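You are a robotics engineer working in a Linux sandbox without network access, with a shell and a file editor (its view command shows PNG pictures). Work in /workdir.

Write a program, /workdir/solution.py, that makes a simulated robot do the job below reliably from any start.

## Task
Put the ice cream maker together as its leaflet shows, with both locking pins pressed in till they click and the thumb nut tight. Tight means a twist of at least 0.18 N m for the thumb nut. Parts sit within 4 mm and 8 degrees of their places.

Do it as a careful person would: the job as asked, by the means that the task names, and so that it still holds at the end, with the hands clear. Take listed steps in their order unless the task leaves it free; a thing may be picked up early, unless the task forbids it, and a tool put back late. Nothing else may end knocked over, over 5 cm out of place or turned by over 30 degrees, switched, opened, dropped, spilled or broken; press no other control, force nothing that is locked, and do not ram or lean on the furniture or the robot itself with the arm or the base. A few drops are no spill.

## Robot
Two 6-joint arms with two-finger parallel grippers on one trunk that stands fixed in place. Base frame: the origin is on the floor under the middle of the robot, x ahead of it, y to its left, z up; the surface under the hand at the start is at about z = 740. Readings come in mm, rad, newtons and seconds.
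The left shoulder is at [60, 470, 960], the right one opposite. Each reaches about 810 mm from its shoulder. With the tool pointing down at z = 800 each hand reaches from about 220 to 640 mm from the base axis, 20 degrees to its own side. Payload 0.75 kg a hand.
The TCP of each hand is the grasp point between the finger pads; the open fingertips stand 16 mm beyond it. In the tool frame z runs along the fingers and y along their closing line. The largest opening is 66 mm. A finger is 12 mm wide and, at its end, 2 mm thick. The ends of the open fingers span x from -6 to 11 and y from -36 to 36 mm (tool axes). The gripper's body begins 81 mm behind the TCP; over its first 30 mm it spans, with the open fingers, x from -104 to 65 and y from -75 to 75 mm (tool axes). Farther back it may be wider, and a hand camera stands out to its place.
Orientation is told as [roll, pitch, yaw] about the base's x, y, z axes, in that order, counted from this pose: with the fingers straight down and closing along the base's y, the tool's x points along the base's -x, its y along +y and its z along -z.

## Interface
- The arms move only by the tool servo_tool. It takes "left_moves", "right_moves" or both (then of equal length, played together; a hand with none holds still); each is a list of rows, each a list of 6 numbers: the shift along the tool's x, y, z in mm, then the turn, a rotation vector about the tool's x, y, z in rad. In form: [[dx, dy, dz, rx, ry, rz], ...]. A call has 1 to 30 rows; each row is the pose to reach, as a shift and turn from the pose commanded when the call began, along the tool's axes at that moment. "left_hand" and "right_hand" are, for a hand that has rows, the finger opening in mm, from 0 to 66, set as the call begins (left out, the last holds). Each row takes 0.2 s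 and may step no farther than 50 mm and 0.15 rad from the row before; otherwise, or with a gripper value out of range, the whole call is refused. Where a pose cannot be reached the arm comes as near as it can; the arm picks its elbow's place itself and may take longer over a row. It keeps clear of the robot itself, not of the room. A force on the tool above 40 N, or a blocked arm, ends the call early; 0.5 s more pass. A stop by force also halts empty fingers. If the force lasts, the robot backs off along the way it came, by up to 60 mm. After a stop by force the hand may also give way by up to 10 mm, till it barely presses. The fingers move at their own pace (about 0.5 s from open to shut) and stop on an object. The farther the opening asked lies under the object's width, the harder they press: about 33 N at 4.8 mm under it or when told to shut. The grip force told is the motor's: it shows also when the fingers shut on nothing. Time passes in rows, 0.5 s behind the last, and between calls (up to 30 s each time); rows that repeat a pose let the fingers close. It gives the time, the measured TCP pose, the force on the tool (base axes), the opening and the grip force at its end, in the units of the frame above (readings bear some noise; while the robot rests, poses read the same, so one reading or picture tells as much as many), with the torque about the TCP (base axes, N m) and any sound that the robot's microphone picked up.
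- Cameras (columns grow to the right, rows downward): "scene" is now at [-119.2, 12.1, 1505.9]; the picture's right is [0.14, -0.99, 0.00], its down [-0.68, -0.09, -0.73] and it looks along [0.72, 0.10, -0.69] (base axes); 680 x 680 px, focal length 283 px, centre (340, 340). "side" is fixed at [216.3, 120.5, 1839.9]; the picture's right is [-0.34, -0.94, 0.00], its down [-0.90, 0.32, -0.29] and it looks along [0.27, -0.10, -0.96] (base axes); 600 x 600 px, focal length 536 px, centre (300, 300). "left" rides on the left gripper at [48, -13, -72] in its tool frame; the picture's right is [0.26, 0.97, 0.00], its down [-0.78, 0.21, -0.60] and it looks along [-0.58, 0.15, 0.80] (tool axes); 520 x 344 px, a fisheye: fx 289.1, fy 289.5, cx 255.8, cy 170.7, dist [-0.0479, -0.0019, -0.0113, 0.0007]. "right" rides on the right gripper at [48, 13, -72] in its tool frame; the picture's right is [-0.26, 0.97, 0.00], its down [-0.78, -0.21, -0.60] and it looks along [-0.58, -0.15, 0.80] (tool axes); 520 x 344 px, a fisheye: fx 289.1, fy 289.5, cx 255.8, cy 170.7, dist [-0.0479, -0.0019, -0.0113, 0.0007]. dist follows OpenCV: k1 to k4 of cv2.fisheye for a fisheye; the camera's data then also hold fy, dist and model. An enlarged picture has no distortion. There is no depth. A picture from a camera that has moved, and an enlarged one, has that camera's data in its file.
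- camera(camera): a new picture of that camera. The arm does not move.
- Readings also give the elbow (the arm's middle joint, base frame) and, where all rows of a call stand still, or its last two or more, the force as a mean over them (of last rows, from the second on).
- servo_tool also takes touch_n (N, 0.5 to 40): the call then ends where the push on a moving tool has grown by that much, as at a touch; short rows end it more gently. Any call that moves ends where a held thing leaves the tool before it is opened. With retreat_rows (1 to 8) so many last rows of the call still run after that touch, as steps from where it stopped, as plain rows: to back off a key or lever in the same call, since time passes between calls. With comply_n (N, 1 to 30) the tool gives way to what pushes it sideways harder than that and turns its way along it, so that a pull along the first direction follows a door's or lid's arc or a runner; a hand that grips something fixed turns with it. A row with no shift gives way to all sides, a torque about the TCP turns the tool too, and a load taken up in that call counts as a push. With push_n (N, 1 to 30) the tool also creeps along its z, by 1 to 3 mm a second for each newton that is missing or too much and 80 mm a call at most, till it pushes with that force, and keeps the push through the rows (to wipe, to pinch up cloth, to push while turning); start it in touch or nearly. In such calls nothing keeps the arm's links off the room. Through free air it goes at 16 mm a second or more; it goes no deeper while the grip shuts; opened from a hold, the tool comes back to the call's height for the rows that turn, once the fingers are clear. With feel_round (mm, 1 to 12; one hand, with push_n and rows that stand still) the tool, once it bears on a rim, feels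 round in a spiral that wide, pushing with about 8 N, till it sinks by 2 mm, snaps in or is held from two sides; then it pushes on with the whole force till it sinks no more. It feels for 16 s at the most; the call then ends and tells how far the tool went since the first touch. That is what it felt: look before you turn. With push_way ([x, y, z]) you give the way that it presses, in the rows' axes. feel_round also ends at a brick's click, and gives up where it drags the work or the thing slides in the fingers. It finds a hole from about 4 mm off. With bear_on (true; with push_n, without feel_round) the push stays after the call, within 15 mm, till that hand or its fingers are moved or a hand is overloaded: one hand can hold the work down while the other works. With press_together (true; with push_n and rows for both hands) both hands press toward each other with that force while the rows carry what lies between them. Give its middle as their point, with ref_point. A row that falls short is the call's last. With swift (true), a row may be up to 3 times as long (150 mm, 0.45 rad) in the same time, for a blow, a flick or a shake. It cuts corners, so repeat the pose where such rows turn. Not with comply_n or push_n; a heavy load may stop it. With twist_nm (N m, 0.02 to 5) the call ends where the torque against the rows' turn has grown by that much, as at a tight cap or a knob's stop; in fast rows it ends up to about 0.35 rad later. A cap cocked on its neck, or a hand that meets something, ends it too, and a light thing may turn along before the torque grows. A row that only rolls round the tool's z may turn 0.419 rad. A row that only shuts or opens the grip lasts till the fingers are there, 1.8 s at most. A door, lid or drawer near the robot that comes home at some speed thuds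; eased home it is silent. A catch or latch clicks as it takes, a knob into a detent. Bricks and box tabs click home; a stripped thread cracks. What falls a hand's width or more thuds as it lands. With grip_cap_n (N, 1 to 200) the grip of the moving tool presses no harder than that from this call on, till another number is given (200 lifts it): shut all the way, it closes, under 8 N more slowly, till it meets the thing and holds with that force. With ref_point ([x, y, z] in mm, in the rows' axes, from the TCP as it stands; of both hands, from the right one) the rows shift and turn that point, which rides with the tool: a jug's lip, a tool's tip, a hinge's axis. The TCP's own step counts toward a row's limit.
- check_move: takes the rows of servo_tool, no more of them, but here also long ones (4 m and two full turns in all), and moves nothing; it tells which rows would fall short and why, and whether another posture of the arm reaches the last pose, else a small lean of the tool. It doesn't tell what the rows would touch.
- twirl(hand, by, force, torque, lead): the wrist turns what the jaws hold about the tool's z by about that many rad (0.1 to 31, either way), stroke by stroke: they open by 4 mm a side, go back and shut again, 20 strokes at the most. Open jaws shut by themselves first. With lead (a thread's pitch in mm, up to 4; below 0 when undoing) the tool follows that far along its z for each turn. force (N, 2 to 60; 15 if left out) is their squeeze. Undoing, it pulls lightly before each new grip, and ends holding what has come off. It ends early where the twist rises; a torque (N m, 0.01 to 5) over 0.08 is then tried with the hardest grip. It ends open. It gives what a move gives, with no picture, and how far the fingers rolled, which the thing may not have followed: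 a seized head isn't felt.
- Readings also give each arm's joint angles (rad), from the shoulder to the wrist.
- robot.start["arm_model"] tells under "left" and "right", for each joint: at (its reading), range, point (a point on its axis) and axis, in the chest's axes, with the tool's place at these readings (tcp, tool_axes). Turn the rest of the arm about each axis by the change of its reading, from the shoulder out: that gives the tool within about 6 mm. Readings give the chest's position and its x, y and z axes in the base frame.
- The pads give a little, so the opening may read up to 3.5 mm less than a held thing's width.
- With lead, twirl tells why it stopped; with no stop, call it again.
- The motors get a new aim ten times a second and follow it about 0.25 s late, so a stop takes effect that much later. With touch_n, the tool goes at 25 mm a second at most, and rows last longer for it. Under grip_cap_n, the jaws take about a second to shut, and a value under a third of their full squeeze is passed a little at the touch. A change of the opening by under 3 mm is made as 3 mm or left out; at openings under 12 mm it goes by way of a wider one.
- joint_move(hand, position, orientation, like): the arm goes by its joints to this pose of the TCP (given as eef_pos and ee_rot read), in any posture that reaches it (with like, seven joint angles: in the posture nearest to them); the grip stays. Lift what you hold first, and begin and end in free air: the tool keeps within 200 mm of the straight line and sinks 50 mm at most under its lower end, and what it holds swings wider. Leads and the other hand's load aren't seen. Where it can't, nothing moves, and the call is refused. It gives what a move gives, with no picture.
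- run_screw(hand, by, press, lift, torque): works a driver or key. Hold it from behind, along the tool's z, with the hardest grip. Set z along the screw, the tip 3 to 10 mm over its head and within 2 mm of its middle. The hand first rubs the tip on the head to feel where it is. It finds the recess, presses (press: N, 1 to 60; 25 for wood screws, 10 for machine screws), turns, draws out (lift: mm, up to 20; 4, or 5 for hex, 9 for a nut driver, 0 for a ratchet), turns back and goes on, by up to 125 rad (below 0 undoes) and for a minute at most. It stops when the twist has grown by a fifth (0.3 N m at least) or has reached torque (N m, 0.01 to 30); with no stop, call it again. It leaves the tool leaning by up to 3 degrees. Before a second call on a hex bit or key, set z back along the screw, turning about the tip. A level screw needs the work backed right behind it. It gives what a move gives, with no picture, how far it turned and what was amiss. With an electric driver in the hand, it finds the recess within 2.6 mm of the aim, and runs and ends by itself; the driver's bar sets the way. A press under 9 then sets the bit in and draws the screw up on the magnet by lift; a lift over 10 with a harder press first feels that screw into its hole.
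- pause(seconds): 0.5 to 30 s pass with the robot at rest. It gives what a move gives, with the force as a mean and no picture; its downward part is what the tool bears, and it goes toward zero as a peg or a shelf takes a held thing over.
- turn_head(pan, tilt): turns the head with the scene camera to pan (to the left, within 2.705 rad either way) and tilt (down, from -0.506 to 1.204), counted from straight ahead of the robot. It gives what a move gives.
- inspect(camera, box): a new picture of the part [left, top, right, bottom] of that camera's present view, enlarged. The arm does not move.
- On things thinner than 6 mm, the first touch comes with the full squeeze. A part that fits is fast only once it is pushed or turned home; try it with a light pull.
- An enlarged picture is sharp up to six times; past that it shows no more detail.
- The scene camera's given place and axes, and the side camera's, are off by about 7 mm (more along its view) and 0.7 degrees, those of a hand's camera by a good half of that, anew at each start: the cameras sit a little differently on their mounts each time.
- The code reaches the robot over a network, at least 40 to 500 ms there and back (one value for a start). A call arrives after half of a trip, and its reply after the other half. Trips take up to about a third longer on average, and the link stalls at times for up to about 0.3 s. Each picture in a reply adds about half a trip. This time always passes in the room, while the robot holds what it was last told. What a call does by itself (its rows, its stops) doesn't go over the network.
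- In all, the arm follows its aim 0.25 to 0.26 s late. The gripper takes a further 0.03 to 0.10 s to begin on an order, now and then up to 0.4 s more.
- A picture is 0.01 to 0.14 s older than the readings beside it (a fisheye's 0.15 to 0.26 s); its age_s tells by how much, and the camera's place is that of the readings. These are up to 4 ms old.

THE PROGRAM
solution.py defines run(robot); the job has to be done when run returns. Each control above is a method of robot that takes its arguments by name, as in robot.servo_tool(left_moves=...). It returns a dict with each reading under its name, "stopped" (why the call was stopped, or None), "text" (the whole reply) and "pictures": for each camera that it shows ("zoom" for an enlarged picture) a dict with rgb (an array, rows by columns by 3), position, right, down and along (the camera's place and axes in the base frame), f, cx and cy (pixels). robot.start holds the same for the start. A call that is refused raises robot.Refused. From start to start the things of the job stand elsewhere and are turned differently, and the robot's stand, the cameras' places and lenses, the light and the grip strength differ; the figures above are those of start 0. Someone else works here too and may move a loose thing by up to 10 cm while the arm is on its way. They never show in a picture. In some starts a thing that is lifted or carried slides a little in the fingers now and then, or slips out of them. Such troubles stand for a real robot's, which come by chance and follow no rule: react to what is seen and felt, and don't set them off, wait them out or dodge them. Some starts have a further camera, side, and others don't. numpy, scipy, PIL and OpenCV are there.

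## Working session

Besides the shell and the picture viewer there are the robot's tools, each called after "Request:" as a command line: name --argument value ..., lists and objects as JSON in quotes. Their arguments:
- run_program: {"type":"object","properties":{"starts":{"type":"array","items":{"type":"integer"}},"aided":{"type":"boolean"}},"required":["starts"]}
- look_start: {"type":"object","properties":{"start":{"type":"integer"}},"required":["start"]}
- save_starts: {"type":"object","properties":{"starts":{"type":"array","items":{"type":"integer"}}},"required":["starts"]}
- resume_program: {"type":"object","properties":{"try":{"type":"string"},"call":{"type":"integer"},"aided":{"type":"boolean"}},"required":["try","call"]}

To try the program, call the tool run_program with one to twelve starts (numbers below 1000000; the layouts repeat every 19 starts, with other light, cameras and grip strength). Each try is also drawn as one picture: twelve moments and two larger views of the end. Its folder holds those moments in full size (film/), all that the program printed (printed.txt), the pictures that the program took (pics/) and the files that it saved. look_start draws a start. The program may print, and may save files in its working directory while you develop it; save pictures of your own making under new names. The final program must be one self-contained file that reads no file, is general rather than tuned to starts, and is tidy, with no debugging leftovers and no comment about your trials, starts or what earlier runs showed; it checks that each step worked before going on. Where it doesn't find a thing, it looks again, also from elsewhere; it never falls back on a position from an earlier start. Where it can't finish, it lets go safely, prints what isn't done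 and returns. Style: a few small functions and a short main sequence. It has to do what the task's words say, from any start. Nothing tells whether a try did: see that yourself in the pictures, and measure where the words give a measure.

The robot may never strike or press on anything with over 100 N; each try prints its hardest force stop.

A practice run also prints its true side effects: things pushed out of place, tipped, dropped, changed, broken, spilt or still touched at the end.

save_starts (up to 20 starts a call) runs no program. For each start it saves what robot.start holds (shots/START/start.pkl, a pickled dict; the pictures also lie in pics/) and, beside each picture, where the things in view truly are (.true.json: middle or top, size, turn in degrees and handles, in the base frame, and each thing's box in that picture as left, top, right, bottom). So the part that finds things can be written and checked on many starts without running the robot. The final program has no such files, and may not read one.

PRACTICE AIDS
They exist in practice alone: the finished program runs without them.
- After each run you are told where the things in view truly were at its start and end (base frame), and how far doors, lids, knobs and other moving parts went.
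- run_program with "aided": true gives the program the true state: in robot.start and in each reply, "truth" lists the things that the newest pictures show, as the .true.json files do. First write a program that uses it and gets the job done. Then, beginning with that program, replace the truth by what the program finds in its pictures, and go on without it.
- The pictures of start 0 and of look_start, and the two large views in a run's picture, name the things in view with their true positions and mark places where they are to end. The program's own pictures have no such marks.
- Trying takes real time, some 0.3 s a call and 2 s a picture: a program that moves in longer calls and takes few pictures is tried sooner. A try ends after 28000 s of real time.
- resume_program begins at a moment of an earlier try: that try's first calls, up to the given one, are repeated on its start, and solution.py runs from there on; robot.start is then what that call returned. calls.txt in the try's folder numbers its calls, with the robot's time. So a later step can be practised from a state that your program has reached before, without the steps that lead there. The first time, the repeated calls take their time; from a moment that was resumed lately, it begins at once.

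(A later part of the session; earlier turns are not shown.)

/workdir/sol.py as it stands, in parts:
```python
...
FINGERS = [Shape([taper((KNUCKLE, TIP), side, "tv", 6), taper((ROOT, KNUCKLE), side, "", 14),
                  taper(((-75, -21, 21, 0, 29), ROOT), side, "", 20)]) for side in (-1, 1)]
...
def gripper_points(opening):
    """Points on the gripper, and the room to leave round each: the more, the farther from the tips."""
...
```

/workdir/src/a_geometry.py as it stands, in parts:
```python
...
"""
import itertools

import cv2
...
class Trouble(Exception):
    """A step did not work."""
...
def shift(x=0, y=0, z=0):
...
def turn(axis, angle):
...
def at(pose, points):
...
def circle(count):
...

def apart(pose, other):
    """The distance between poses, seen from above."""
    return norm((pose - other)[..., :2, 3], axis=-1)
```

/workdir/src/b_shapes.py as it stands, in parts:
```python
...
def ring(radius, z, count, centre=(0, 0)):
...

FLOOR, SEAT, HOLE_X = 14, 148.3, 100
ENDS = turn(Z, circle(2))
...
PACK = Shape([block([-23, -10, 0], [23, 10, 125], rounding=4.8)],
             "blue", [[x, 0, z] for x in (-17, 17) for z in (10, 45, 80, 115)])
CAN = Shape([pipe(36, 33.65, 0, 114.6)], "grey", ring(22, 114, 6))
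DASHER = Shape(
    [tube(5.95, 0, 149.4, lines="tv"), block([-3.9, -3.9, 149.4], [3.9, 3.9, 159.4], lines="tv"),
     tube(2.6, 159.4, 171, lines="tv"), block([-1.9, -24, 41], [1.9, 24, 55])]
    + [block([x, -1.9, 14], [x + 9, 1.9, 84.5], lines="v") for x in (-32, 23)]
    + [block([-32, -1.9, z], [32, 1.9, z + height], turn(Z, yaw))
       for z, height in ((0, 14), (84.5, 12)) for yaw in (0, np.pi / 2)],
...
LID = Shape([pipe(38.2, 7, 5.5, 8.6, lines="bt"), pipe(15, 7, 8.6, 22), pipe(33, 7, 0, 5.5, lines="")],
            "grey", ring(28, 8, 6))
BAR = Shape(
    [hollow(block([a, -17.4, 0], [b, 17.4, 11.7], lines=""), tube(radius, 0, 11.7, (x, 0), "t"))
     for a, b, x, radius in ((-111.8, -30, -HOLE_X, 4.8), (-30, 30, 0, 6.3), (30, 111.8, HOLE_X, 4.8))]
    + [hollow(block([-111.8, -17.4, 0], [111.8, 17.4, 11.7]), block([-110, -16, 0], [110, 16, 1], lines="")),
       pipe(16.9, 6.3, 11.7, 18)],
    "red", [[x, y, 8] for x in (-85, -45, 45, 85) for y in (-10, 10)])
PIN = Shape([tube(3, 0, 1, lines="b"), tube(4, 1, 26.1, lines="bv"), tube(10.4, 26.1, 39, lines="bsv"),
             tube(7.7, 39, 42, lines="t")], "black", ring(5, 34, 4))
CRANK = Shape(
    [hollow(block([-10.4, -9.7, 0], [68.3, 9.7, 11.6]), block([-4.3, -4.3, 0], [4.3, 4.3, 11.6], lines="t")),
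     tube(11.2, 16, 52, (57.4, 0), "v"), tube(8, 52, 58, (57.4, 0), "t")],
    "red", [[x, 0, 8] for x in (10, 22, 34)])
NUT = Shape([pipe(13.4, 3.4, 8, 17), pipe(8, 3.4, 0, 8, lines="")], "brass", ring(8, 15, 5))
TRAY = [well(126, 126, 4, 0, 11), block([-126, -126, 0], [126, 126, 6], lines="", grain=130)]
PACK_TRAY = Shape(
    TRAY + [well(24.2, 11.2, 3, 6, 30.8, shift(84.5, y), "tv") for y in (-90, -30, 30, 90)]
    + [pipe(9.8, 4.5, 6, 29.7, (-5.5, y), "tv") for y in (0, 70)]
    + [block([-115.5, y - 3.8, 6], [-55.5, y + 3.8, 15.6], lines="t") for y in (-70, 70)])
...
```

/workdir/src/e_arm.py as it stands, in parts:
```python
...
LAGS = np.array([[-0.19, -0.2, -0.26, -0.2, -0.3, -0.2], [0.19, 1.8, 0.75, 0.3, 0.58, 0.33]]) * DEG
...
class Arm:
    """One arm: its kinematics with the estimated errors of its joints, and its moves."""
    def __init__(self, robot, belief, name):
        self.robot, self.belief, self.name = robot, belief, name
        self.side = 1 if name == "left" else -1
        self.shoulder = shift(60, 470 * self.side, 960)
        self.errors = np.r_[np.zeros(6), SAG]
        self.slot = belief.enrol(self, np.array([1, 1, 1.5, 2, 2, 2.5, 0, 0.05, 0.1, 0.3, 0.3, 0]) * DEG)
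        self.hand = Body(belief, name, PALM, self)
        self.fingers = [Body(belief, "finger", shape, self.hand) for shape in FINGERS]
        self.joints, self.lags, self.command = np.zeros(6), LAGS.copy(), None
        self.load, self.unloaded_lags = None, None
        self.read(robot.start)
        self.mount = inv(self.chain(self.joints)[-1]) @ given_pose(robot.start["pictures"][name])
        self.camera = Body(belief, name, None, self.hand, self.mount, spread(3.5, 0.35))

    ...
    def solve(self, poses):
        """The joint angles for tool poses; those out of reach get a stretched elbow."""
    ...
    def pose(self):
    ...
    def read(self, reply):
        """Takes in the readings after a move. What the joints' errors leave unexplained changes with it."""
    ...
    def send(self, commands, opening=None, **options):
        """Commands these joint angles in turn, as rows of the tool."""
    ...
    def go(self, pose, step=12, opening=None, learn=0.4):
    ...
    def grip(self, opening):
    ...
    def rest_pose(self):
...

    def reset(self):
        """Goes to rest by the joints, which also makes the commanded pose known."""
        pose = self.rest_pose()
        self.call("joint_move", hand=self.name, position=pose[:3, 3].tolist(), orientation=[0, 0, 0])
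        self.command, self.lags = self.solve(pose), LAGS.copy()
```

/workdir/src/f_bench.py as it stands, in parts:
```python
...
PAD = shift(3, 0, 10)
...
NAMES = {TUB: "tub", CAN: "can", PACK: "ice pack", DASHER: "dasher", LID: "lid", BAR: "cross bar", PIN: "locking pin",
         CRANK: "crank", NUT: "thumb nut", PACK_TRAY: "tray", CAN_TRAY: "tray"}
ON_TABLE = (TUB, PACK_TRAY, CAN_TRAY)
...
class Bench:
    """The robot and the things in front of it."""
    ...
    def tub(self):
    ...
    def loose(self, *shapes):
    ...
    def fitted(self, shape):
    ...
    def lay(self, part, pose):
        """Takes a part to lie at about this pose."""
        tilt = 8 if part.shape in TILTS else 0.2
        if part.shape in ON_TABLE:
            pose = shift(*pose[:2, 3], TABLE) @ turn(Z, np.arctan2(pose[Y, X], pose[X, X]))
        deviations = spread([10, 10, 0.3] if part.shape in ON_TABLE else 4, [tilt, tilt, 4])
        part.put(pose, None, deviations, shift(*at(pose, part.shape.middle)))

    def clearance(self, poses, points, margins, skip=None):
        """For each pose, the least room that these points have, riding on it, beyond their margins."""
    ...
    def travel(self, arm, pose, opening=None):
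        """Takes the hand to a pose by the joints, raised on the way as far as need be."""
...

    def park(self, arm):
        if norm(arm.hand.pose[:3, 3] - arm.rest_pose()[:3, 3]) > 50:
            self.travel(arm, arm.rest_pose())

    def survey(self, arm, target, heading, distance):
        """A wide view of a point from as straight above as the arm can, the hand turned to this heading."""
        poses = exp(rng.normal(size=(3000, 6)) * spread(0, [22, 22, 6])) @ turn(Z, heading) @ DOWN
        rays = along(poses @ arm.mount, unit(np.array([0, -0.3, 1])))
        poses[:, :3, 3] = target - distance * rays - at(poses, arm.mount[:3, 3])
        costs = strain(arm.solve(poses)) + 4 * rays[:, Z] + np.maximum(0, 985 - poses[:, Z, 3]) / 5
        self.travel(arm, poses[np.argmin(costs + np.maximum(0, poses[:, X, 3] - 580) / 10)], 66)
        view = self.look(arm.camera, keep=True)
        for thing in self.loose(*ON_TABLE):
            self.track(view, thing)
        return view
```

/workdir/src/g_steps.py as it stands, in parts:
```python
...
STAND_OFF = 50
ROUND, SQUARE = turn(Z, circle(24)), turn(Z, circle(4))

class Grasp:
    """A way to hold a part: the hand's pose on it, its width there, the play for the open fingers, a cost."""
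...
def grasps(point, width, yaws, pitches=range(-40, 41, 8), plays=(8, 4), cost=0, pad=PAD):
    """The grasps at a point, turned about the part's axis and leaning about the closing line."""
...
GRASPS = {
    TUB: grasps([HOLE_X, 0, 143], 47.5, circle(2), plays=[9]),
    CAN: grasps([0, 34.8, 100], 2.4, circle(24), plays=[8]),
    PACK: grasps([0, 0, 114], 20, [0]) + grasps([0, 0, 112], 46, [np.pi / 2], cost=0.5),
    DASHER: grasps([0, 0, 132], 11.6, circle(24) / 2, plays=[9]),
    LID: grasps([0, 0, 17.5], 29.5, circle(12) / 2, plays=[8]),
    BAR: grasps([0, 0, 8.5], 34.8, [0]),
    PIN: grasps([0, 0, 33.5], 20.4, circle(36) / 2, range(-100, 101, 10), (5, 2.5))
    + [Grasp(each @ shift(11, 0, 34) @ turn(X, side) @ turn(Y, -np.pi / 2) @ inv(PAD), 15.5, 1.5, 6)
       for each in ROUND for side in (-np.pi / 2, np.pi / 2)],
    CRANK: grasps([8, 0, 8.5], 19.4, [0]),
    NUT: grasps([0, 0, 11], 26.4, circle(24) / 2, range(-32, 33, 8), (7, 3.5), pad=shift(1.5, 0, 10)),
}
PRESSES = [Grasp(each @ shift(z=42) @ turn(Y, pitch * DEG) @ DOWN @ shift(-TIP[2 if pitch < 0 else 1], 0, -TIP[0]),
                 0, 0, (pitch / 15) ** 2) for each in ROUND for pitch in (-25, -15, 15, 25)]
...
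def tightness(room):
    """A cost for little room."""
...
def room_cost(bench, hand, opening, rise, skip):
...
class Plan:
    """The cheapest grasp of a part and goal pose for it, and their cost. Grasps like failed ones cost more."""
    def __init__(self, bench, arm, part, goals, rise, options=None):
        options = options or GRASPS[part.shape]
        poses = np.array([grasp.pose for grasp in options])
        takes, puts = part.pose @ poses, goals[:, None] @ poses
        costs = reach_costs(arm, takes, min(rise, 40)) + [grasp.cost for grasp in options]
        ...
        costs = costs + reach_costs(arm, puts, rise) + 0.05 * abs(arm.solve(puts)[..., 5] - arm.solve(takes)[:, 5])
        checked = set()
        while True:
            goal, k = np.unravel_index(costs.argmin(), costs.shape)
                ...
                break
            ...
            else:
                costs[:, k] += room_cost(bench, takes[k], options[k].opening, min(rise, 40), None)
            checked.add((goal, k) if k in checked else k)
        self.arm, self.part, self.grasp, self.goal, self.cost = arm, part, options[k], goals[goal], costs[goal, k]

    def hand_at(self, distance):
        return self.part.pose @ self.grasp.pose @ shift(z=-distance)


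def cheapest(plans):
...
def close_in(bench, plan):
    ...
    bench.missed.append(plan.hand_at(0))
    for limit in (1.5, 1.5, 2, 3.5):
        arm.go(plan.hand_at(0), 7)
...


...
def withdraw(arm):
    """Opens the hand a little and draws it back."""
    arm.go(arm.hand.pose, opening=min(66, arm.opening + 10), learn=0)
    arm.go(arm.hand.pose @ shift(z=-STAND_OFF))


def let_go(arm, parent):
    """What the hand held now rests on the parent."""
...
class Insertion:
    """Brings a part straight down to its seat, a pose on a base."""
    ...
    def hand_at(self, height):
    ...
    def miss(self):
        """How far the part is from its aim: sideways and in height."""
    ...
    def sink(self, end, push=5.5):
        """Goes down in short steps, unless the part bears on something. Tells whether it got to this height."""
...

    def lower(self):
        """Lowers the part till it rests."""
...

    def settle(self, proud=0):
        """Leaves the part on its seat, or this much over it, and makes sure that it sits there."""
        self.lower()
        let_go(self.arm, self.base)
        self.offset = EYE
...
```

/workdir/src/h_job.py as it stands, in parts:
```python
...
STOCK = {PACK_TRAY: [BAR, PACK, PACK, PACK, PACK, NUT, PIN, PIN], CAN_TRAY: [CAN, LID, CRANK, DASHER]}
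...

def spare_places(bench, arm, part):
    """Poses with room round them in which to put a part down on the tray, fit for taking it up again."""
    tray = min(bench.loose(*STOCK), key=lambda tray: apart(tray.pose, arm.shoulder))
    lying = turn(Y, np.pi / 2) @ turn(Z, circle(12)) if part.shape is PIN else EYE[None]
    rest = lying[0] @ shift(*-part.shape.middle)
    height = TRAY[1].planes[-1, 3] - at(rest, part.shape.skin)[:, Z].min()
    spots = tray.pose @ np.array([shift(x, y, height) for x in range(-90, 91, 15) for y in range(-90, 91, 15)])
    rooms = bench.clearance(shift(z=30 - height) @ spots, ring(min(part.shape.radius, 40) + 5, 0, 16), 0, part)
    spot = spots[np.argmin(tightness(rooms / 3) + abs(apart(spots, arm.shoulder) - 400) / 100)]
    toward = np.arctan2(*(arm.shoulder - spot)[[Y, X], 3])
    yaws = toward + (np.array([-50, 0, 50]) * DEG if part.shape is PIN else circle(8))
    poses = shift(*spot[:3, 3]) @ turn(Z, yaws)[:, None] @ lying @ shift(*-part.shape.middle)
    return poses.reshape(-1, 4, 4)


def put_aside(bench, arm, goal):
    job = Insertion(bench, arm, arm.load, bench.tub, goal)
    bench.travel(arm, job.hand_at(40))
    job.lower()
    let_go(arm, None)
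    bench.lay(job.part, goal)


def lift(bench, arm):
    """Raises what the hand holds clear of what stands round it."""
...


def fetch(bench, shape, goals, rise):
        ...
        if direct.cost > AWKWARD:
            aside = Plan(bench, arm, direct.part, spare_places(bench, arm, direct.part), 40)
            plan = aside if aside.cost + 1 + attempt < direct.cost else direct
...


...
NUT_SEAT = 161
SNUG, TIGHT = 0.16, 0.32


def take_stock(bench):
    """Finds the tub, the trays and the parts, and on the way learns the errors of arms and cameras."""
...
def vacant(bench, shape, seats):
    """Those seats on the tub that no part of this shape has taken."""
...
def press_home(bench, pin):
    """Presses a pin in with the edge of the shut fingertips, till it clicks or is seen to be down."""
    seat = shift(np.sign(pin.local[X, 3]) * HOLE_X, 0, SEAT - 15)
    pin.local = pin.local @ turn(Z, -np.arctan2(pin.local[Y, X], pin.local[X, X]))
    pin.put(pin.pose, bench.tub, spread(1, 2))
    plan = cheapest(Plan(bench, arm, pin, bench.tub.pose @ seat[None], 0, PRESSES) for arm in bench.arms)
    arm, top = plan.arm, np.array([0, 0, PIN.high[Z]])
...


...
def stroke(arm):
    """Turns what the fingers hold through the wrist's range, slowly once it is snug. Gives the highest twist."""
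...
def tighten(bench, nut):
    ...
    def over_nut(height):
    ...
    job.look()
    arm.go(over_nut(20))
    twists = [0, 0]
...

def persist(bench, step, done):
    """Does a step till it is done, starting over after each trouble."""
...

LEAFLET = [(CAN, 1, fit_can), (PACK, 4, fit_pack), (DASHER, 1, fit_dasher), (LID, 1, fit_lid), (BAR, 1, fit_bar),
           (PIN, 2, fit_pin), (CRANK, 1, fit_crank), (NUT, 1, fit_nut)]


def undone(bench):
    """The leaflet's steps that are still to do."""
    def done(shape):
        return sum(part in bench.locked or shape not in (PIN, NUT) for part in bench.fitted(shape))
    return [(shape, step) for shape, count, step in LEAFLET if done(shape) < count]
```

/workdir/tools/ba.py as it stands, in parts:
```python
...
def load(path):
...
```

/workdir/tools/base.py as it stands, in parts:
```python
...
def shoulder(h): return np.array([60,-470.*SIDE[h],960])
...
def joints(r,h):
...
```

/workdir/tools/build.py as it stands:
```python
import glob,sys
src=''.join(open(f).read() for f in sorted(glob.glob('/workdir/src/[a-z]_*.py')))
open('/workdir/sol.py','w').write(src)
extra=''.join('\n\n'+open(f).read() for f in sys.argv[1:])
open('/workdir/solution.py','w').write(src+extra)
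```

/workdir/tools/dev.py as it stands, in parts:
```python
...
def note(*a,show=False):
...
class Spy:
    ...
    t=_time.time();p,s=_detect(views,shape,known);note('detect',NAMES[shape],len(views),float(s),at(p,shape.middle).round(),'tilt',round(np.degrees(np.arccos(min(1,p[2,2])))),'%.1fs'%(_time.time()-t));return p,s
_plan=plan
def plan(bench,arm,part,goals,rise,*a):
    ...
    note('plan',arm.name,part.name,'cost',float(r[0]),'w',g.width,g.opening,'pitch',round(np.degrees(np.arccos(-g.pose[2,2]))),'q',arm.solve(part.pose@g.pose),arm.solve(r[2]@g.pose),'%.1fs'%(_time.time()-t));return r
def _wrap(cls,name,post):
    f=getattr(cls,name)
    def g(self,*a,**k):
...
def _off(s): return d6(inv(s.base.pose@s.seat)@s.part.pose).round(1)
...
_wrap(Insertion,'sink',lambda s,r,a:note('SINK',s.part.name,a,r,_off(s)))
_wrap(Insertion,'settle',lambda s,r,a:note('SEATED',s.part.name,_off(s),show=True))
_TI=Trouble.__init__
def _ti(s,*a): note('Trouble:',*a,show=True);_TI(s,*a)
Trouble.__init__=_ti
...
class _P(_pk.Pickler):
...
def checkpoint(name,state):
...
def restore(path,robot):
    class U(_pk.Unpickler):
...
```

```bash
cd /workdir; python3 - <<'E'
def sub(f,a,b):
    s=open(f).read(); assert a in s,(f,a); open(f,'w').write(s.replace(a,b,1))
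def cut(f,a,b,new):
    s=open(f).read(); i=s.index(a); j=s.index(b,i) if b else len(s); open(f,'w').write(s[:i]+new+s[j:])
f='src/a_geometry.py'
sub(f,'import itertools\n','import contextlib\nimport itertools\n')
sub(f,'def apart(','''def heading_of(pose):
    return np.arctan2(pose[Y, X], pose[X, X])


def apart(''')
f='src/b_shapes.py'
sub(f,'FLOOR, SEAT, HOLE_X = 14, 148.3, 100','FLOOR, SEAT, HOLE_X, TRAY_FLOOR = 14, 148.3, 100, 6')
sub(f,'[126, 126, 6], lines','[126, 126, TRAY_FLOOR], lines')
f='src/e_arm.py'
sub(f,'''        self.read(robot.start)
''','''        self.read(robot.start)
        self.command = self.joints
''')
sub(f,'self.joints, self.lags, self.command = np.zeros(6), LAGS.copy(), None','self.joints, self.lags = np.zeros(6), LAGS.copy()')
sub(f,'''    def reset(self):''','''    def parked(self):
        return norm((self.hand.pose - self.rest_pose())[:3, 3]) < 50

    def reset(self):''')
f='src/f_bench.py'
sub(f,'turn(Z, np.arctan2(pose[Y, X], pose[X, X]))','turn(Z, heading_of(pose))')
cut(f,'    def park(self, arm):','    def survey(','''    def park(self, arm):
        if not arm.parked():
            self.travel(arm, arm.rest_pose())

    def make_way(self, working):
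        for arm in self.arms:
            if arm is not working:
                self.park(arm)

    def nearest_arm(self, pose):
        return min(self.arms, key=lambda arm: apart(pose, arm.shoulder))

''')
f='src/g_steps.py'
sub(f,'(1.5, 1.5, 2, 3.5)','(1.6, 1.8, 2.2, 2.6, 3.5)')
f='src/h_job.py'
cut(f,'def spare_places','def lift(','''def spare_places(bench, arm, part):
    """Poses with room round them in which to put a part down on a tray; a pin's head points to the shoulder."""
    tray = min(bench.loose(*STOCK), key=lambda tray: apart(tray.pose, arm.shoulder))
    spots = tray.pose @ np.array([shift(x, y, TRAY_FLOOR) for x in range(-90, 91, 15) for y in range(-90, 91, 15)])
    rooms = bench.clearance(spots, np.vstack([ring(radius, 12, 20) for radius in (12, 26, 40)]), 0, part)
    spot = spots[np.argmin(tightness(rooms / 2) + abs(apart(spots, arm.shoulder) - 400) / 300)]
    poses = turn(Z, circle(8))
    if part.shape is PIN:
        headings = np.arctan2(*(arm.shoulder - spot)[[Y, X], 3]) + np.array([[-0.9], [0], [0.9]])
        poses = (turn(Z, headings) @ turn(Y, np.pi / 2) @ ROUND[::2]).reshape(-1, 4, 4)
    poses = poses @ shift(*-part.shape.middle)
    return shift(*spot[:3, 3] - [0, 0, at(poses[0], part.shape.skin)[:, Z].min()]) @ poses


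def put_aside(bench, arm, goal):
    job = Insertion(bench, arm, arm.load, bench.tub, goal)
    bench.travel(arm, job.hand_at(45))
    arm.go(job.hand_at(20))
    job.sink(-4, 4)
    let_go(arm, None)
    bench.lay(job.part, job.part.pose)


''')
cut(f,'    seat = shift(np.sign','    plan = cheapest(Plan(bench, arm, pin','''    seat = shift(np.sign(pin.local[X, 3]) * HOLE_X, 0, SEAT - 15) @ turn(Z, heading_of(pin.local))
''')
cut(f,'    arm.go(over_nut(20))','    arm.go(arm.hand.pose @ shift(z=-STAND_OFF))\n    withdraw(holder)','''    for height in (20, 4, 4):
        arm.go(over_nut(height), 8)
    twists = [0]
    for height in [2, 1] + [0] * 14:
        arm.grip(0)
        if abs(arm.opening - 26) > 3:
            raise Trouble("the thumb nut is not between the fingers")
        twists.append(stroke(arm))
        arm.grip(35)
        if min(twists[-2:]) > TIGHT - 0.05:
            break
        arm.send([np.r_[arm.command[:5], -2.6]])
        arm.go(over_nut(height), learn=0)
''')
cut(f,'def persist(',None,'''LEAFLET = [(CAN, 1, fit_can), (PACK, 4, fit_pack), (DASHER, 1, fit_dasher), (LID, 1, fit_lid), (BAR, 1, fit_bar),
           (PIN, 2, fit_pin), (CRANK, 1, fit_crank), (NUT, 1, fit_nut)]


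def undone(bench):
    """The leaflet's steps that are still to do, by the name of their part."""
    def done(shape):
        return sum(part in bench.locked or shape not in (PIN, NUT) for part in bench.fitted(shape))
    return {NAMES[shape]: step for shape, count, step in LEAFLET if done(shape) < count}


def assemble(bench):
    if len(bench.loose(*ON_TABLE)) < len(ON_TABLE):
        take_stock(bench)
    while undone(bench):
        draw_near(bench)
        step, *_ = undone(bench).values()
        step(bench)
    bench.make_way(None)


def run(robot):
    bench = Bench(robot)
    for _ in range(MOST_TROUBLES):
        try:
            return assemble(bench)
        except Trouble as trouble:
            print("Trying again:", trouble)
            recover(bench)
    if undone(bench):
        print("Not fitted:", ", ".join(undone(bench)))
''')
sub(f,'SNUG, TIGHT = 0.16, 0.32\n','SNUG, TIGHT = 0.16, 0.32\nMOST_TROUBLES = 20\n')
f='src/g_steps.py'
cut(f,'    def lower(self):','    def settle(','')
sub(f,'''        """Leaves the part on its seat, or this much over it, and makes sure that it sits there."""
        self.lower()
''','''        """Lowers the part till it rests, lets go, and makes sure that it sits on its seat or this much over it."""
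        if self.miss()[1] > 8:
            self.arm.go(self.hand_at(5), 5, learn=0)
        self.sink(-4, 4)
''')
f='tools/dev.py'
cut(f,'_plan=plan','def _wrap(','''_plan=Plan.__init__
def _pl(s,bench,arm,part,goals,rise,*a):
    t=_time.time();_plan(s,bench,arm,part,goals,rise,*a);g=s.grasp
    note('plan',arm.name,part.name,part.pose[:3,3].round(),'cost',float(s.cost),'w',g.width,g.opening,'pitch',round(np.degrees(np.arccos(-g.pose[2,2]))),'q',arm.solve(part.pose@g.pose).round(1),arm.solve(s.goal@g.pose).round(1),'%.1fs'%(_time.time()-t))
Plan.__init__=_pl
_roll=Arm.roll
def _r(s,a):
    r=_roll(s,a);note('  roll',float(a),float(r),s.joints[5],s.opening);return r
Arm.roll=_r
''')
sub(f,"note('SEATED',s.part.name,_off(s),show=True)","note('SEATED',s.part.name,_off(s))")
sub(f,"def _ti(s,*a): note('Trouble:',*a,show=True);_TI(s,*a)","def _ti(s,*a): note('Trouble:',*a);_TI(s,*a)")
s=open(f).read()
s+='''_undone=undone;_draw=draw_near;_recover=recover;_put=put_aside
def draw_near(b):
    n=sum(p.parent is not None for p in b.parts)+len(b.locked);checkpoint('%d_%d'%(n,_N['call']+_N.get('base',0)),b);_draw(b)
def recover(b):
    print('  at call',_N['call']+_N.get('base',0));checkpoint('trouble_%d'%(_N['call']+_N.get('base',0)),b);_recover(b)
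def put_aside(b,arm,g): note('PUT ASIDE',arm.load.name,show=True);_put(b,arm,g)
def go_on(bench,most=6):
    for _ in range(most):
        try: return assemble(bench)
        except Trouble as trouble:
            print("Trying again:", trouble);recover(bench)
    print("Not fitted:", ", ".join(undone(bench)))
def resume(name,robot):
    b=restore('/workdir/runs/'+name,robot)
    for k,v in dict(locked=[],missed=[],last_seen={}).items(): b.__dict__.setdefault(k,v)
    return b
'''
open(f,'w').write(s)
E
cat > e1.py <<'E'
@guarded
def run(robot):
    go_on(Bench(robot))
E
cat > e2.py <<'E'
@guarded
def run(robot):
    b=resume('014_start41/ck_bar.pkl',robot);go_on(b,3)
E
python3 tools/build.py tools/dev.py e2.py; python3 -m pyflakes sol.py 2>&1 | head; cat > t5.py <<'E'
from t3 import *
import time
for r in('014_start41','014_start42'):
  b=U(open('runs/%s/ck_bar.pkl'%r,'rb')).load();b.locked=[];b.missed=[];b.last_seen={}
  holes=vacant(b,PIN,ENDS@shift(HOLE_X,0,SEAT-15));arm=b.arms[0];tray=b.loose(PACK_TRAY)[0]
  for p in b.loose(PIN):
    print(r,(inv(tray.pose)@p.pose@shift(z=21))[:3,3],p.pose[:3,2])
    t=time.time()
    for h in holes:
        d=Plan(b,arm,p,b.tub.pose@h@ROUND,50);print(' direct',d.cost,d.grasp.width,d.grasp.opening,(b.tub.pose@h)[:2,3],time.time()-t)
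    S=spare_places(b,arm,p);a=Plan(b,arm,p,S,40);print(' aside',a.cost,a.grasp.width,a.grasp.opening,(inv(tray.pose)@a.goal@shift(z=21))[:3,3],a.hand_at(0)[:3,2],time.time()-t)
    old=p.local;p.local=a.goal
    for h in holes:
        d=Plan(b,arm,p,b.tub.pose@h@ROUND,50);print('   then',d.cost,d.grasp.opening,d.hand_at(0)[:3,2],(d.goal@d.grasp.pose)[:3,2])
    p.local=old
E
python3 t5.py
```

```text
python3.13: No module named pyflakes
014_start41 [139.14  61.75  13.55] [ 0.33 -0.93 -0.15]
 direct 16.904081723207508 20.4 30.4 [410.3    6.27] 5.452296733856201
 direct 17.701761977434213 20.4 30.4 [212.65 -24.31] 10.838102579116821
 aside 7.488628336616622 15.5 18.5 [-74.93  14.93  16.38] [ 0.2   0.22 -0.96] 13.21015477180481
   then 2.936532016367096 30.4 [ 0.31  0.15 -0.94] [-0.34 -0.88 -0.34]
   then 3.742867636527077 30.4 [ 0.45  0.23 -0.87] [-0.31 -0.81 -0.5 ]
014_start41 [ 3.83 16.09 21.25] [ 0.84 -0.54  0.08]
 direct 16.13738006613166 20.4 30.4 [410.3    6.27] 6.742812156677246
 direct 16.398113322991783 20.4 30.4 [212.65 -24.31] 14.383851528167725
 aside 7.361813595366071 15.5 18.5 [-74.97  14.99  16.4 ] [-0.18 -0.41 -0.89] 18.80492353439331
   then 2.9314460678133782 30.4 [ 0.31  0.15 -0.94] [-0.34 -0.88 -0.34]
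   then 3.7361417218752755 30.4 [ 0.45  0.23 -0.87] [-0.31 -0.81 -0.5 ]
014_start42 [ 32.19 -22.81  16.7 ] [ 0.64 -0.77  0.05]
 direct 14.919808258947814 20.4 25.4 [213.67  -4.7 ] 9.447455406188965
 direct 12.118053857442423 20.4 25.4 [411.33  25.81] 15.313752174377441
 aside 7.434125777286097 15.5 18.5 [  0.01 -60.02  16.1 ] [-0.04 -0.11 -0.99] 19.867714881896973
   then 3.9196486241581177 30.4 [ 0.44  0.24 -0.87] [-0.31 -0.81 -0.5 ]
   then 3.164378853655176 30.4 [ 0.3   0.16 -0.94] [-0.56 -0.76 -0.34]
014_start42 [ 93.03 -28.78  23.64] [ 0.02 -0.22  0.98]
 direct 3.0783845393058225 20.4 30.4 [213.67  -4.7 ] 17.38023042678833
 direct 3.447539730841381 20.4 30.4 [411.33  25.81] 31.17113995552063
 aside 3.998390356636014 20.4 25.4 [-74.92 -15.15  16.25] [ 0.14 -0.59 -0.79] 55.66668510437012
   then 4.116466755608512 30.4 [ 0.43  0.25 -0.87] [-0.31 -0.81 -0.5 ]
   then 3.5248483546612093 30.4 [ 0.29  0.17 -0.94] [-0.56 -0.76 -0.34]
```

```bash
cd /workdir; python3 - <<'E'
def sub(f,a,b):
    s=open(f).read(); assert a in s,(f,a); open(f,'w').write(s.replace(a,b,1))
def cut(f,a,b,new):
    s=open(f).read(); i=s.index(a); j=s.index(b,i) if b else len(s); open(f,'w').write(s[:i]+new+s[j:])
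f='src/g_steps.py'
sub(f,'''    + [Grasp(each @ shift(11''','''    + [grasp for z in (7, 13, 19) for grasp in grasps([0, 0, z], 8, circle(24) / 2, (-100, -80, 80, 100), [5], 1, shift(4, 0, 12.5))]
    + [Grasp(each @ shift(11''')
sub(f,'''        checked = set()
''','''        openings = np.array([grasp.opening for grasp in options])[:, None, None]
        tips = tightness(bench.clearance(takes, FINGERTIPS + np.sign(FINGERTIPS) * [0, 0.5, 0] * openings, 0))
        costs, checked = costs + tips, set()
''')
sub(f,'min(rise, 40), None)\n','min(rise, 40), None) - tips[k]\n')
sub(f,'''ROUND, SQUARE =''','''FINGERTIPS = np.vstack([finger.skin[finger.skin[:, Z] > 3] + [0, side / 100, 0] for side, finger in zip((-1, 1), FINGERS)])
ROUND, SQUARE =''')
E
python3 tools/build.py tools/dev.py e2.py; python3 -c "
import sol;print(sol.FINGERTIPS.shape,len(sol.gripper_points(10)[0]),len(sol.GRASPS[sol.PIN]))"; python3 t5.py
```

```text
(144, 3) 1289 3648
014_start41 [139.14  61.75  13.55] [ 0.33 -0.93 -0.15]
 direct 16.904081723207508 20.4 30.4 [410.3    6.27] 8.984860897064209
 direct 17.701761977434213 20.4 30.4 [212.65 -24.31] 18.886099815368652
 aside 3.9281229516400358 8 18 [-74.94  15.06  16.38] [-0.11 -0.07 -0.99] 20.579750537872314
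   then 4.422696842957134 30.4 [ 0.16 -0.07 -0.98] [-0.58 -0.79 -0.18]
   then 6.263130169400235 30.4 [ 0.12 -0.15 -0.98] [ 0.84 -0.51 -0.17]
014_start41 [ 3.83 16.09 21.25] [ 0.84 -0.54  0.08]
 direct 16.13738006613166 20.4 30.4 [410.3    6.27] 9.689790725708008
 direct 16.398113322991783 20.4 30.4 [212.65 -24.31] 19.740398645401
 aside 3.647683995439724 8 18 [-74.9   15.01  16.38] [-0.38 -0.4  -0.83] 21.676863193511963
   then 3.0514484705177303 30.4 [ 0.08 -0.33 -0.94] [-0.34 -0.88 -0.34]
   then 3.670090828577357 30.4 [ 0.12 -0.49 -0.87] [ 0.86 -0.09 -0.5 ]
014_start42 [ 32.19 -22.81  16.7 ] [ 0.64 -0.77  0.05]
 direct 14.919808258947814 20.4 25.4 [213.67  -4.7 ] 17.910978317260742
 direct 12.118053857442423 20.4 25.4 [411.33  25.81] 30.606239318847656
 aside 2.6692278901327877 8 18 [  0.01 -60.02  16.1 ] [-0.06  0.11 -0.99] 32.89600086212158
   then 3.9196486241581177 30.4 [ 0.44  0.24 -0.87] [-0.31 -0.81 -0.5 ]
   then 3.164378853655176 30.4 [ 0.3   0.16 -0.94] [-0.56 -0.76 -0.34]
014_start42 [ 93.03 -28.78  23.64] [ 0.02 -0.22  0.98]
 direct 3.0783845393058225 20.4 30.4 [213.67  -4.7 ] 10.386346578598022
 direct 3.447539730841381 20.4 30.4 [411.33  25.81] 17.199033975601196
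 aside 3.9983903566360137 20.4 25.4 [-74.92 -15.15  16.25] [ 0.14 -0.59 -0.79] 36.68759727478027
   then 4.116466755608512 30.4 [ 0.43  0.25 -0.87] [-0.31 -0.81 -0.5 ]
   then 3.524848354661209 30.4 [ 0.29  0.17 -0.94] [-0.56 -0.76 -0.34]
```

```bash
cd /workdir; python3 - <<'E'
def cut(f,a,b,new):
    s=open(f).read(); i=s.index(a); j=s.index(b,i) if b else len(s); open(f,'w').write(s[:i]+new+s[j:])
f='src/g_steps.py'
cut(f,'        costs, checked = costs + tips, set()','    def hand_at(self, distance)','''        costs, checked, self.cost, self.arm, self.part = costs + tips, set(), np.inf, arm, part
        for _ in range(250):
            goal, k = np.unravel_index(costs.argmin(), costs.shape)
            if costs[goal, k] > self.cost - 0.2:
                break
            if k not in checked:
                checked.add(k)
                costs[:, k] += room_cost(bench, takes[k], options[k].opening, min(rise, 40), None) - tips[k]
            if costs[goal, k] < self.cost:
                cost = costs[goal, k] + room_cost(bench, puts[goal, k], options[k].width + 8, rise, part)
                if cost < self.cost:
                    self.cost, self.grasp, self.goal = cost, options[k], goals[goal]
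                costs[goal, k] = np.inf

''')
E
python3 tools/build.py tools/dev.py e2.py; python3 t5.py
```

```text
014_start41 [139.14  61.75  13.55] [ 0.33 -0.93 -0.15]
 direct 17.33883193317467 20.4 30.4 [410.3    6.27] 3.9311227798461914
 direct 46.98662757360597 8 18 [212.65 -24.31] 8.453551292419434
 aside 3.9281229516400358 8 18 [-74.94  15.06  16.38] [-0.11 -0.07 -0.99] 10.07759165763855
   then 4.422696842957134 30.4 [ 0.16 -0.07 -0.98] [-0.58 -0.79 -0.18]
   then 6.263130169400235 30.4 [ 0.12 -0.15 -0.98] [ 0.84 -0.51 -0.17]
014_start41 [ 3.83 16.09 21.25] [ 0.84 -0.54  0.08]
 direct 23.765808450758932 20.4 30.4 [410.3    6.27] 3.8318583965301514
 direct 46.88561589387554 8 18 [212.65 -24.31] 8.004824161529541
 aside 3.647683995439724 8 18 [-74.9   15.01  16.38] [-0.38 -0.4  -0.83] 10.042341709136963
   then 3.0514484705177303 30.4 [ 0.08 -0.33 -0.94] [-0.34 -0.88 -0.34]
   then 4.960382286622828 30.4 [ 0.08 -0.33 -0.94] [-0.34 -0.88 -0.34]
014_start42 [ 32.19 -22.81  16.7 ] [ 0.64 -0.77  0.05]
 direct 45.48967244480224 8 18 [213.67  -4.7 ] 4.7191925048828125
 direct 30.664978586178393 8 18 [411.33  25.81] 9.815257787704468
 aside 2.6692278901327877 8 18 [  0.01 -60.02  16.1 ] [-0.06  0.11 -0.99] 11.639095544815063
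   then 6.896222603380563 30.4 [ 0.3   0.16 -0.94] [ 0.76 -0.56 -0.34]
   then 3.164378853655176 30.4 [ 0.3   0.16 -0.94] [-0.56 -0.76 -0.34]
014_start42 [ 93.03 -28.78  23.64] [ 0.02 -0.22  0.98]
 direct 3.0783845393058225 20.4 30.4 [213.67  -4.7 ] 3.4192543029785156
 direct 3.447539730841381 20.4 30.4 [411.33  25.81] 7.0084733963012695
 aside 113.87942321479399 20.4 25.4 [-74.93 -15.13  16.17] [ 0.   -0.46 -0.89] 10.747037887573242
   then 7.263246370740552 30.4 [ 0.29  0.17 -0.94] [ 0.76 -0.56 -0.34]
   then 3.5477557170589544 30.4 [ 0.29  0.17 -0.94] [-0.56 -0.76 -0.34]
```

```bash
cd /workdir; python3 - <<'E'
def sub(f,a,b):
    s=open(f).read(); assert a in s,(f,a); open(f,'w').write(s.replace(a,b,1))
def cut(f,a,b,new):
    s=open(f).read(); i=s.index(a); j=s.index(b,i) if b else len(s); open(f,'w').write(s[:i]+new+s[j:])
f='src/g_steps.py'
sub(f,'for _ in range(250):','for _ in range(1200):')
sub(f,'self.cost - 0.2:','0.9 * self.cost:')
cut(f,'    PIN: grasps(','    CRANK: grasps','''    PIN: grasps([0, 0, 33.5], 20.4, circle(24) / 2, range(-90, 91, 10), (5, 2.5)),
''')
sub(f,'''PRESSES = [''','''PIN_PICKS = [Grasp(each @ shift(11, 0, 34) @ turn(X, side) @ turn(Y, -np.pi / 2) @ inv(PAD), 15.5, 1.5, 6)
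             for each in ROUND for side in (-np.pi / 2, np.pi / 2)]
for height in (7, 13, 19):
    PIN_PICKS += grasps([0, 0, height], 8, circle(24) / 2, (-100, -80, 80, 100), [5], 1, shift(4, 0, 12.5))
PRESSES = [''')
f='src/h_job.py'
sub(f,'''            aside = Plan(bench, arm, direct.part, spare_places(bench, arm, direct.part), 40)''','''            options = GRASPS[shape] + PIN_PICKS * (shape is PIN)
            aside = Plan(bench, arm, direct.part, spare_places(bench, arm, direct.part), 40, options)''')
E
sed -i 's/a=Plan(b,arm,p,S,40)/a=Plan(b,arm,p,S,40,GRASPS[PIN]+PIN_PICKS)/' t5.py; python3 tools/build.py tools/dev.py e2.py; python3 t5.py; grep -n "ck_bar\|CHECKPOINT bar" runs/014_start41/log.txt
```

```text
014_start41 [139.14  61.75  13.55] [ 0.33 -0.93 -0.15]
 direct 17.31447166656662 20.4 30.4 [410.3    6.27] 1.8616247177124023
 direct 17.86868826056059 20.4 30.4 [212.65 -24.31] 4.402059078216553
 aside 3.9281229516400358 8 18 [-74.94  15.06  16.38] [-0.11 -0.07 -0.99] 5.727496385574341
   then 4.572820299747254 30.4 [ 0.16 -0.07 -0.98] [-0.58 -0.79 -0.18]
   then 6.343859962638841 30.4 [ 0.1  -0.19 -0.98] [ 0.86 -0.47 -0.17]
014_start41 [ 3.83 16.09 21.25] [ 0.84 -0.54  0.08]
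 direct 16.322325926938955 20.4 25.4 [410.3    6.27] 2.059957981109619
 direct 16.482557767436226 20.4 30.4 [212.65 -24.31] 4.311880350112915
 aside 3.7848660291434952 8 18 [-74.97  14.99  16.4 ] [-0.32 -0.31 -0.9 ] 5.82685112953186
   then 3.0463843394183163 30.4 [ 0.31  0.15 -0.94] [-0.34 -0.88 -0.34]
   then 3.82058616631972 30.4 [ 0.45  0.23 -0.87] [-0.31 -0.81 -0.5 ]
014_start42 [ 32.19 -22.81  16.7 ] [ 0.64 -0.77  0.05]
 direct 15.069931715737937 20.4 25.4 [213.67  -4.7 ] 2.7738049030303955
 direct 12.268177314232545 20.4 25.4 [411.33  25.81] 4.372892618179321
 aside 2.6692278901327877 8 18 [  0.01 -60.02  16.1 ] [-0.06  0.11 -0.99] 5.612562417984009
   then 4.004093068602563 30.4 [ 0.44  0.24 -0.87] [-0.31 -0.81 -0.5 ]
   then 3.279317125260114 30.4 [ 0.3   0.16 -0.94] [-0.56 -0.76 -0.34]
014_start42 [ 93.03 -28.78  23.64] [ 0.02 -0.22  0.98]
 direct 3.2144824551845694 20.4 30.4 [213.67  -4.7 ] 5.447481632232666
 direct 3.4753285480890668 20.4 30.4 [411.33  25.81] 8.49987506866455
 aside 4.057032331944656 20.4 25.4 [-74.92 -15.15  16.25] [ 0.14 -0.59 -0.79] 20.038551330566406
   then 4.200911200052956 30.4 [ 0.43  0.25 -0.87] [-0.31 -0.81 -0.5 ]
   then 3.6397866262661465 30.4 [ 0.29  0.17 -0.94] [-0.56 -0.76 -0.34]
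507:[303 636] CHECKPOINT bar call 303
```

Request:
resume_program --try "014_start41" --call 303 --aided true

```text
start 41: the program ran to its end; ended at 1579 s after 418 calls; force stops 0; side effects: none; picture: runs/026_start41/film.png
truly, at the start (base frame, mm): ice cream tub middle [500.0, 34.0, 818.0], turned 11.0 degrees; ice pack middle [431.0, 318.0, 808.0], turned -105.0 degrees; ice pack middle [496.0, 390.0, 808.0], turned 99.0 degrees; ice pack middle [555.0, 275.0, 808.0], turned 0.0 degrees; ice pack middle [555.0, 215.0, 808.0], turned 0.0 degrees; cream can middle [482.0, -202.0, 803.0], turned 2.0 degrees; dasher middle [646.0, -259.0, 825.0], turned -128.0 degrees; cream can lid middle [385.0, -169.0, 757.0], turned -93.0 degrees; cross bar middle [333.0, 396.0, 760.0], turned -72.0 degrees; hand crank middle [402.0, -316.0, 775.0], turned 70.0 degrees; locking pin middle [475.0, 322.0, 757.0], turned -123.0 degrees; locking pin middle [609.0, 367.0, 753.0], turned -14.0 degrees; thumb nut middle [438.0, 262.0, 754.0], turned 91.0 degrees; ice pack tray middle [470.0, 305.0, 755.0], turned -90.0 degrees; cream can tray middle [441.0, -237.0, 753.0], turned -93.0 degrees
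truly, at the end (base frame, mm): ice cream tub middle [326.0, -34.0, 818.0], turned 1.0 degrees; ice pack middle [365.0, 6.0, 816.0], turned -45.0 degrees; ice pack middle [286.0, 5.0, 816.0], turned 46.0 degrees; ice pack middle [366.0, -75.0, 816.0], turned 46.0 degrees; ice pack middle [285.0, -74.0, 816.0], turned -44.0 degrees; cream can middle [325.0, -33.0, 811.0], turned 16.0 degrees; dasher middle [325.0, -34.0, 843.0], turned -126.0 degrees; cream can lid middle [325.0, -34.0, 873.0], turned -92.0 degrees; cross bar middle [326.0, -34.0, 896.0], turned -179.0 degrees; hand crank middle [299.0, -21.0, 935.0], turned 152.0 degrees; locking pin middle [426.0, -33.0, 895.0], turned 74.0 degrees; locking pin middle [226.0, -35.0, 894.0], turned 149.0 degrees; thumb nut middle [325.0, -34.0, 926.0], turned 131.0 degrees
PUT ASIDE locking pin
PUT ASIDE locking pin
Trying again: the locking pin does not sit in its place
  at call 418
Trying again: the locking pin does not sit in its place
  at call 458
Trying again: the thumb nut is not between the fingers
  at call 708
Not fitted: thumb nut
calls 418 pics 76 clock 1577.10 real 3158
```

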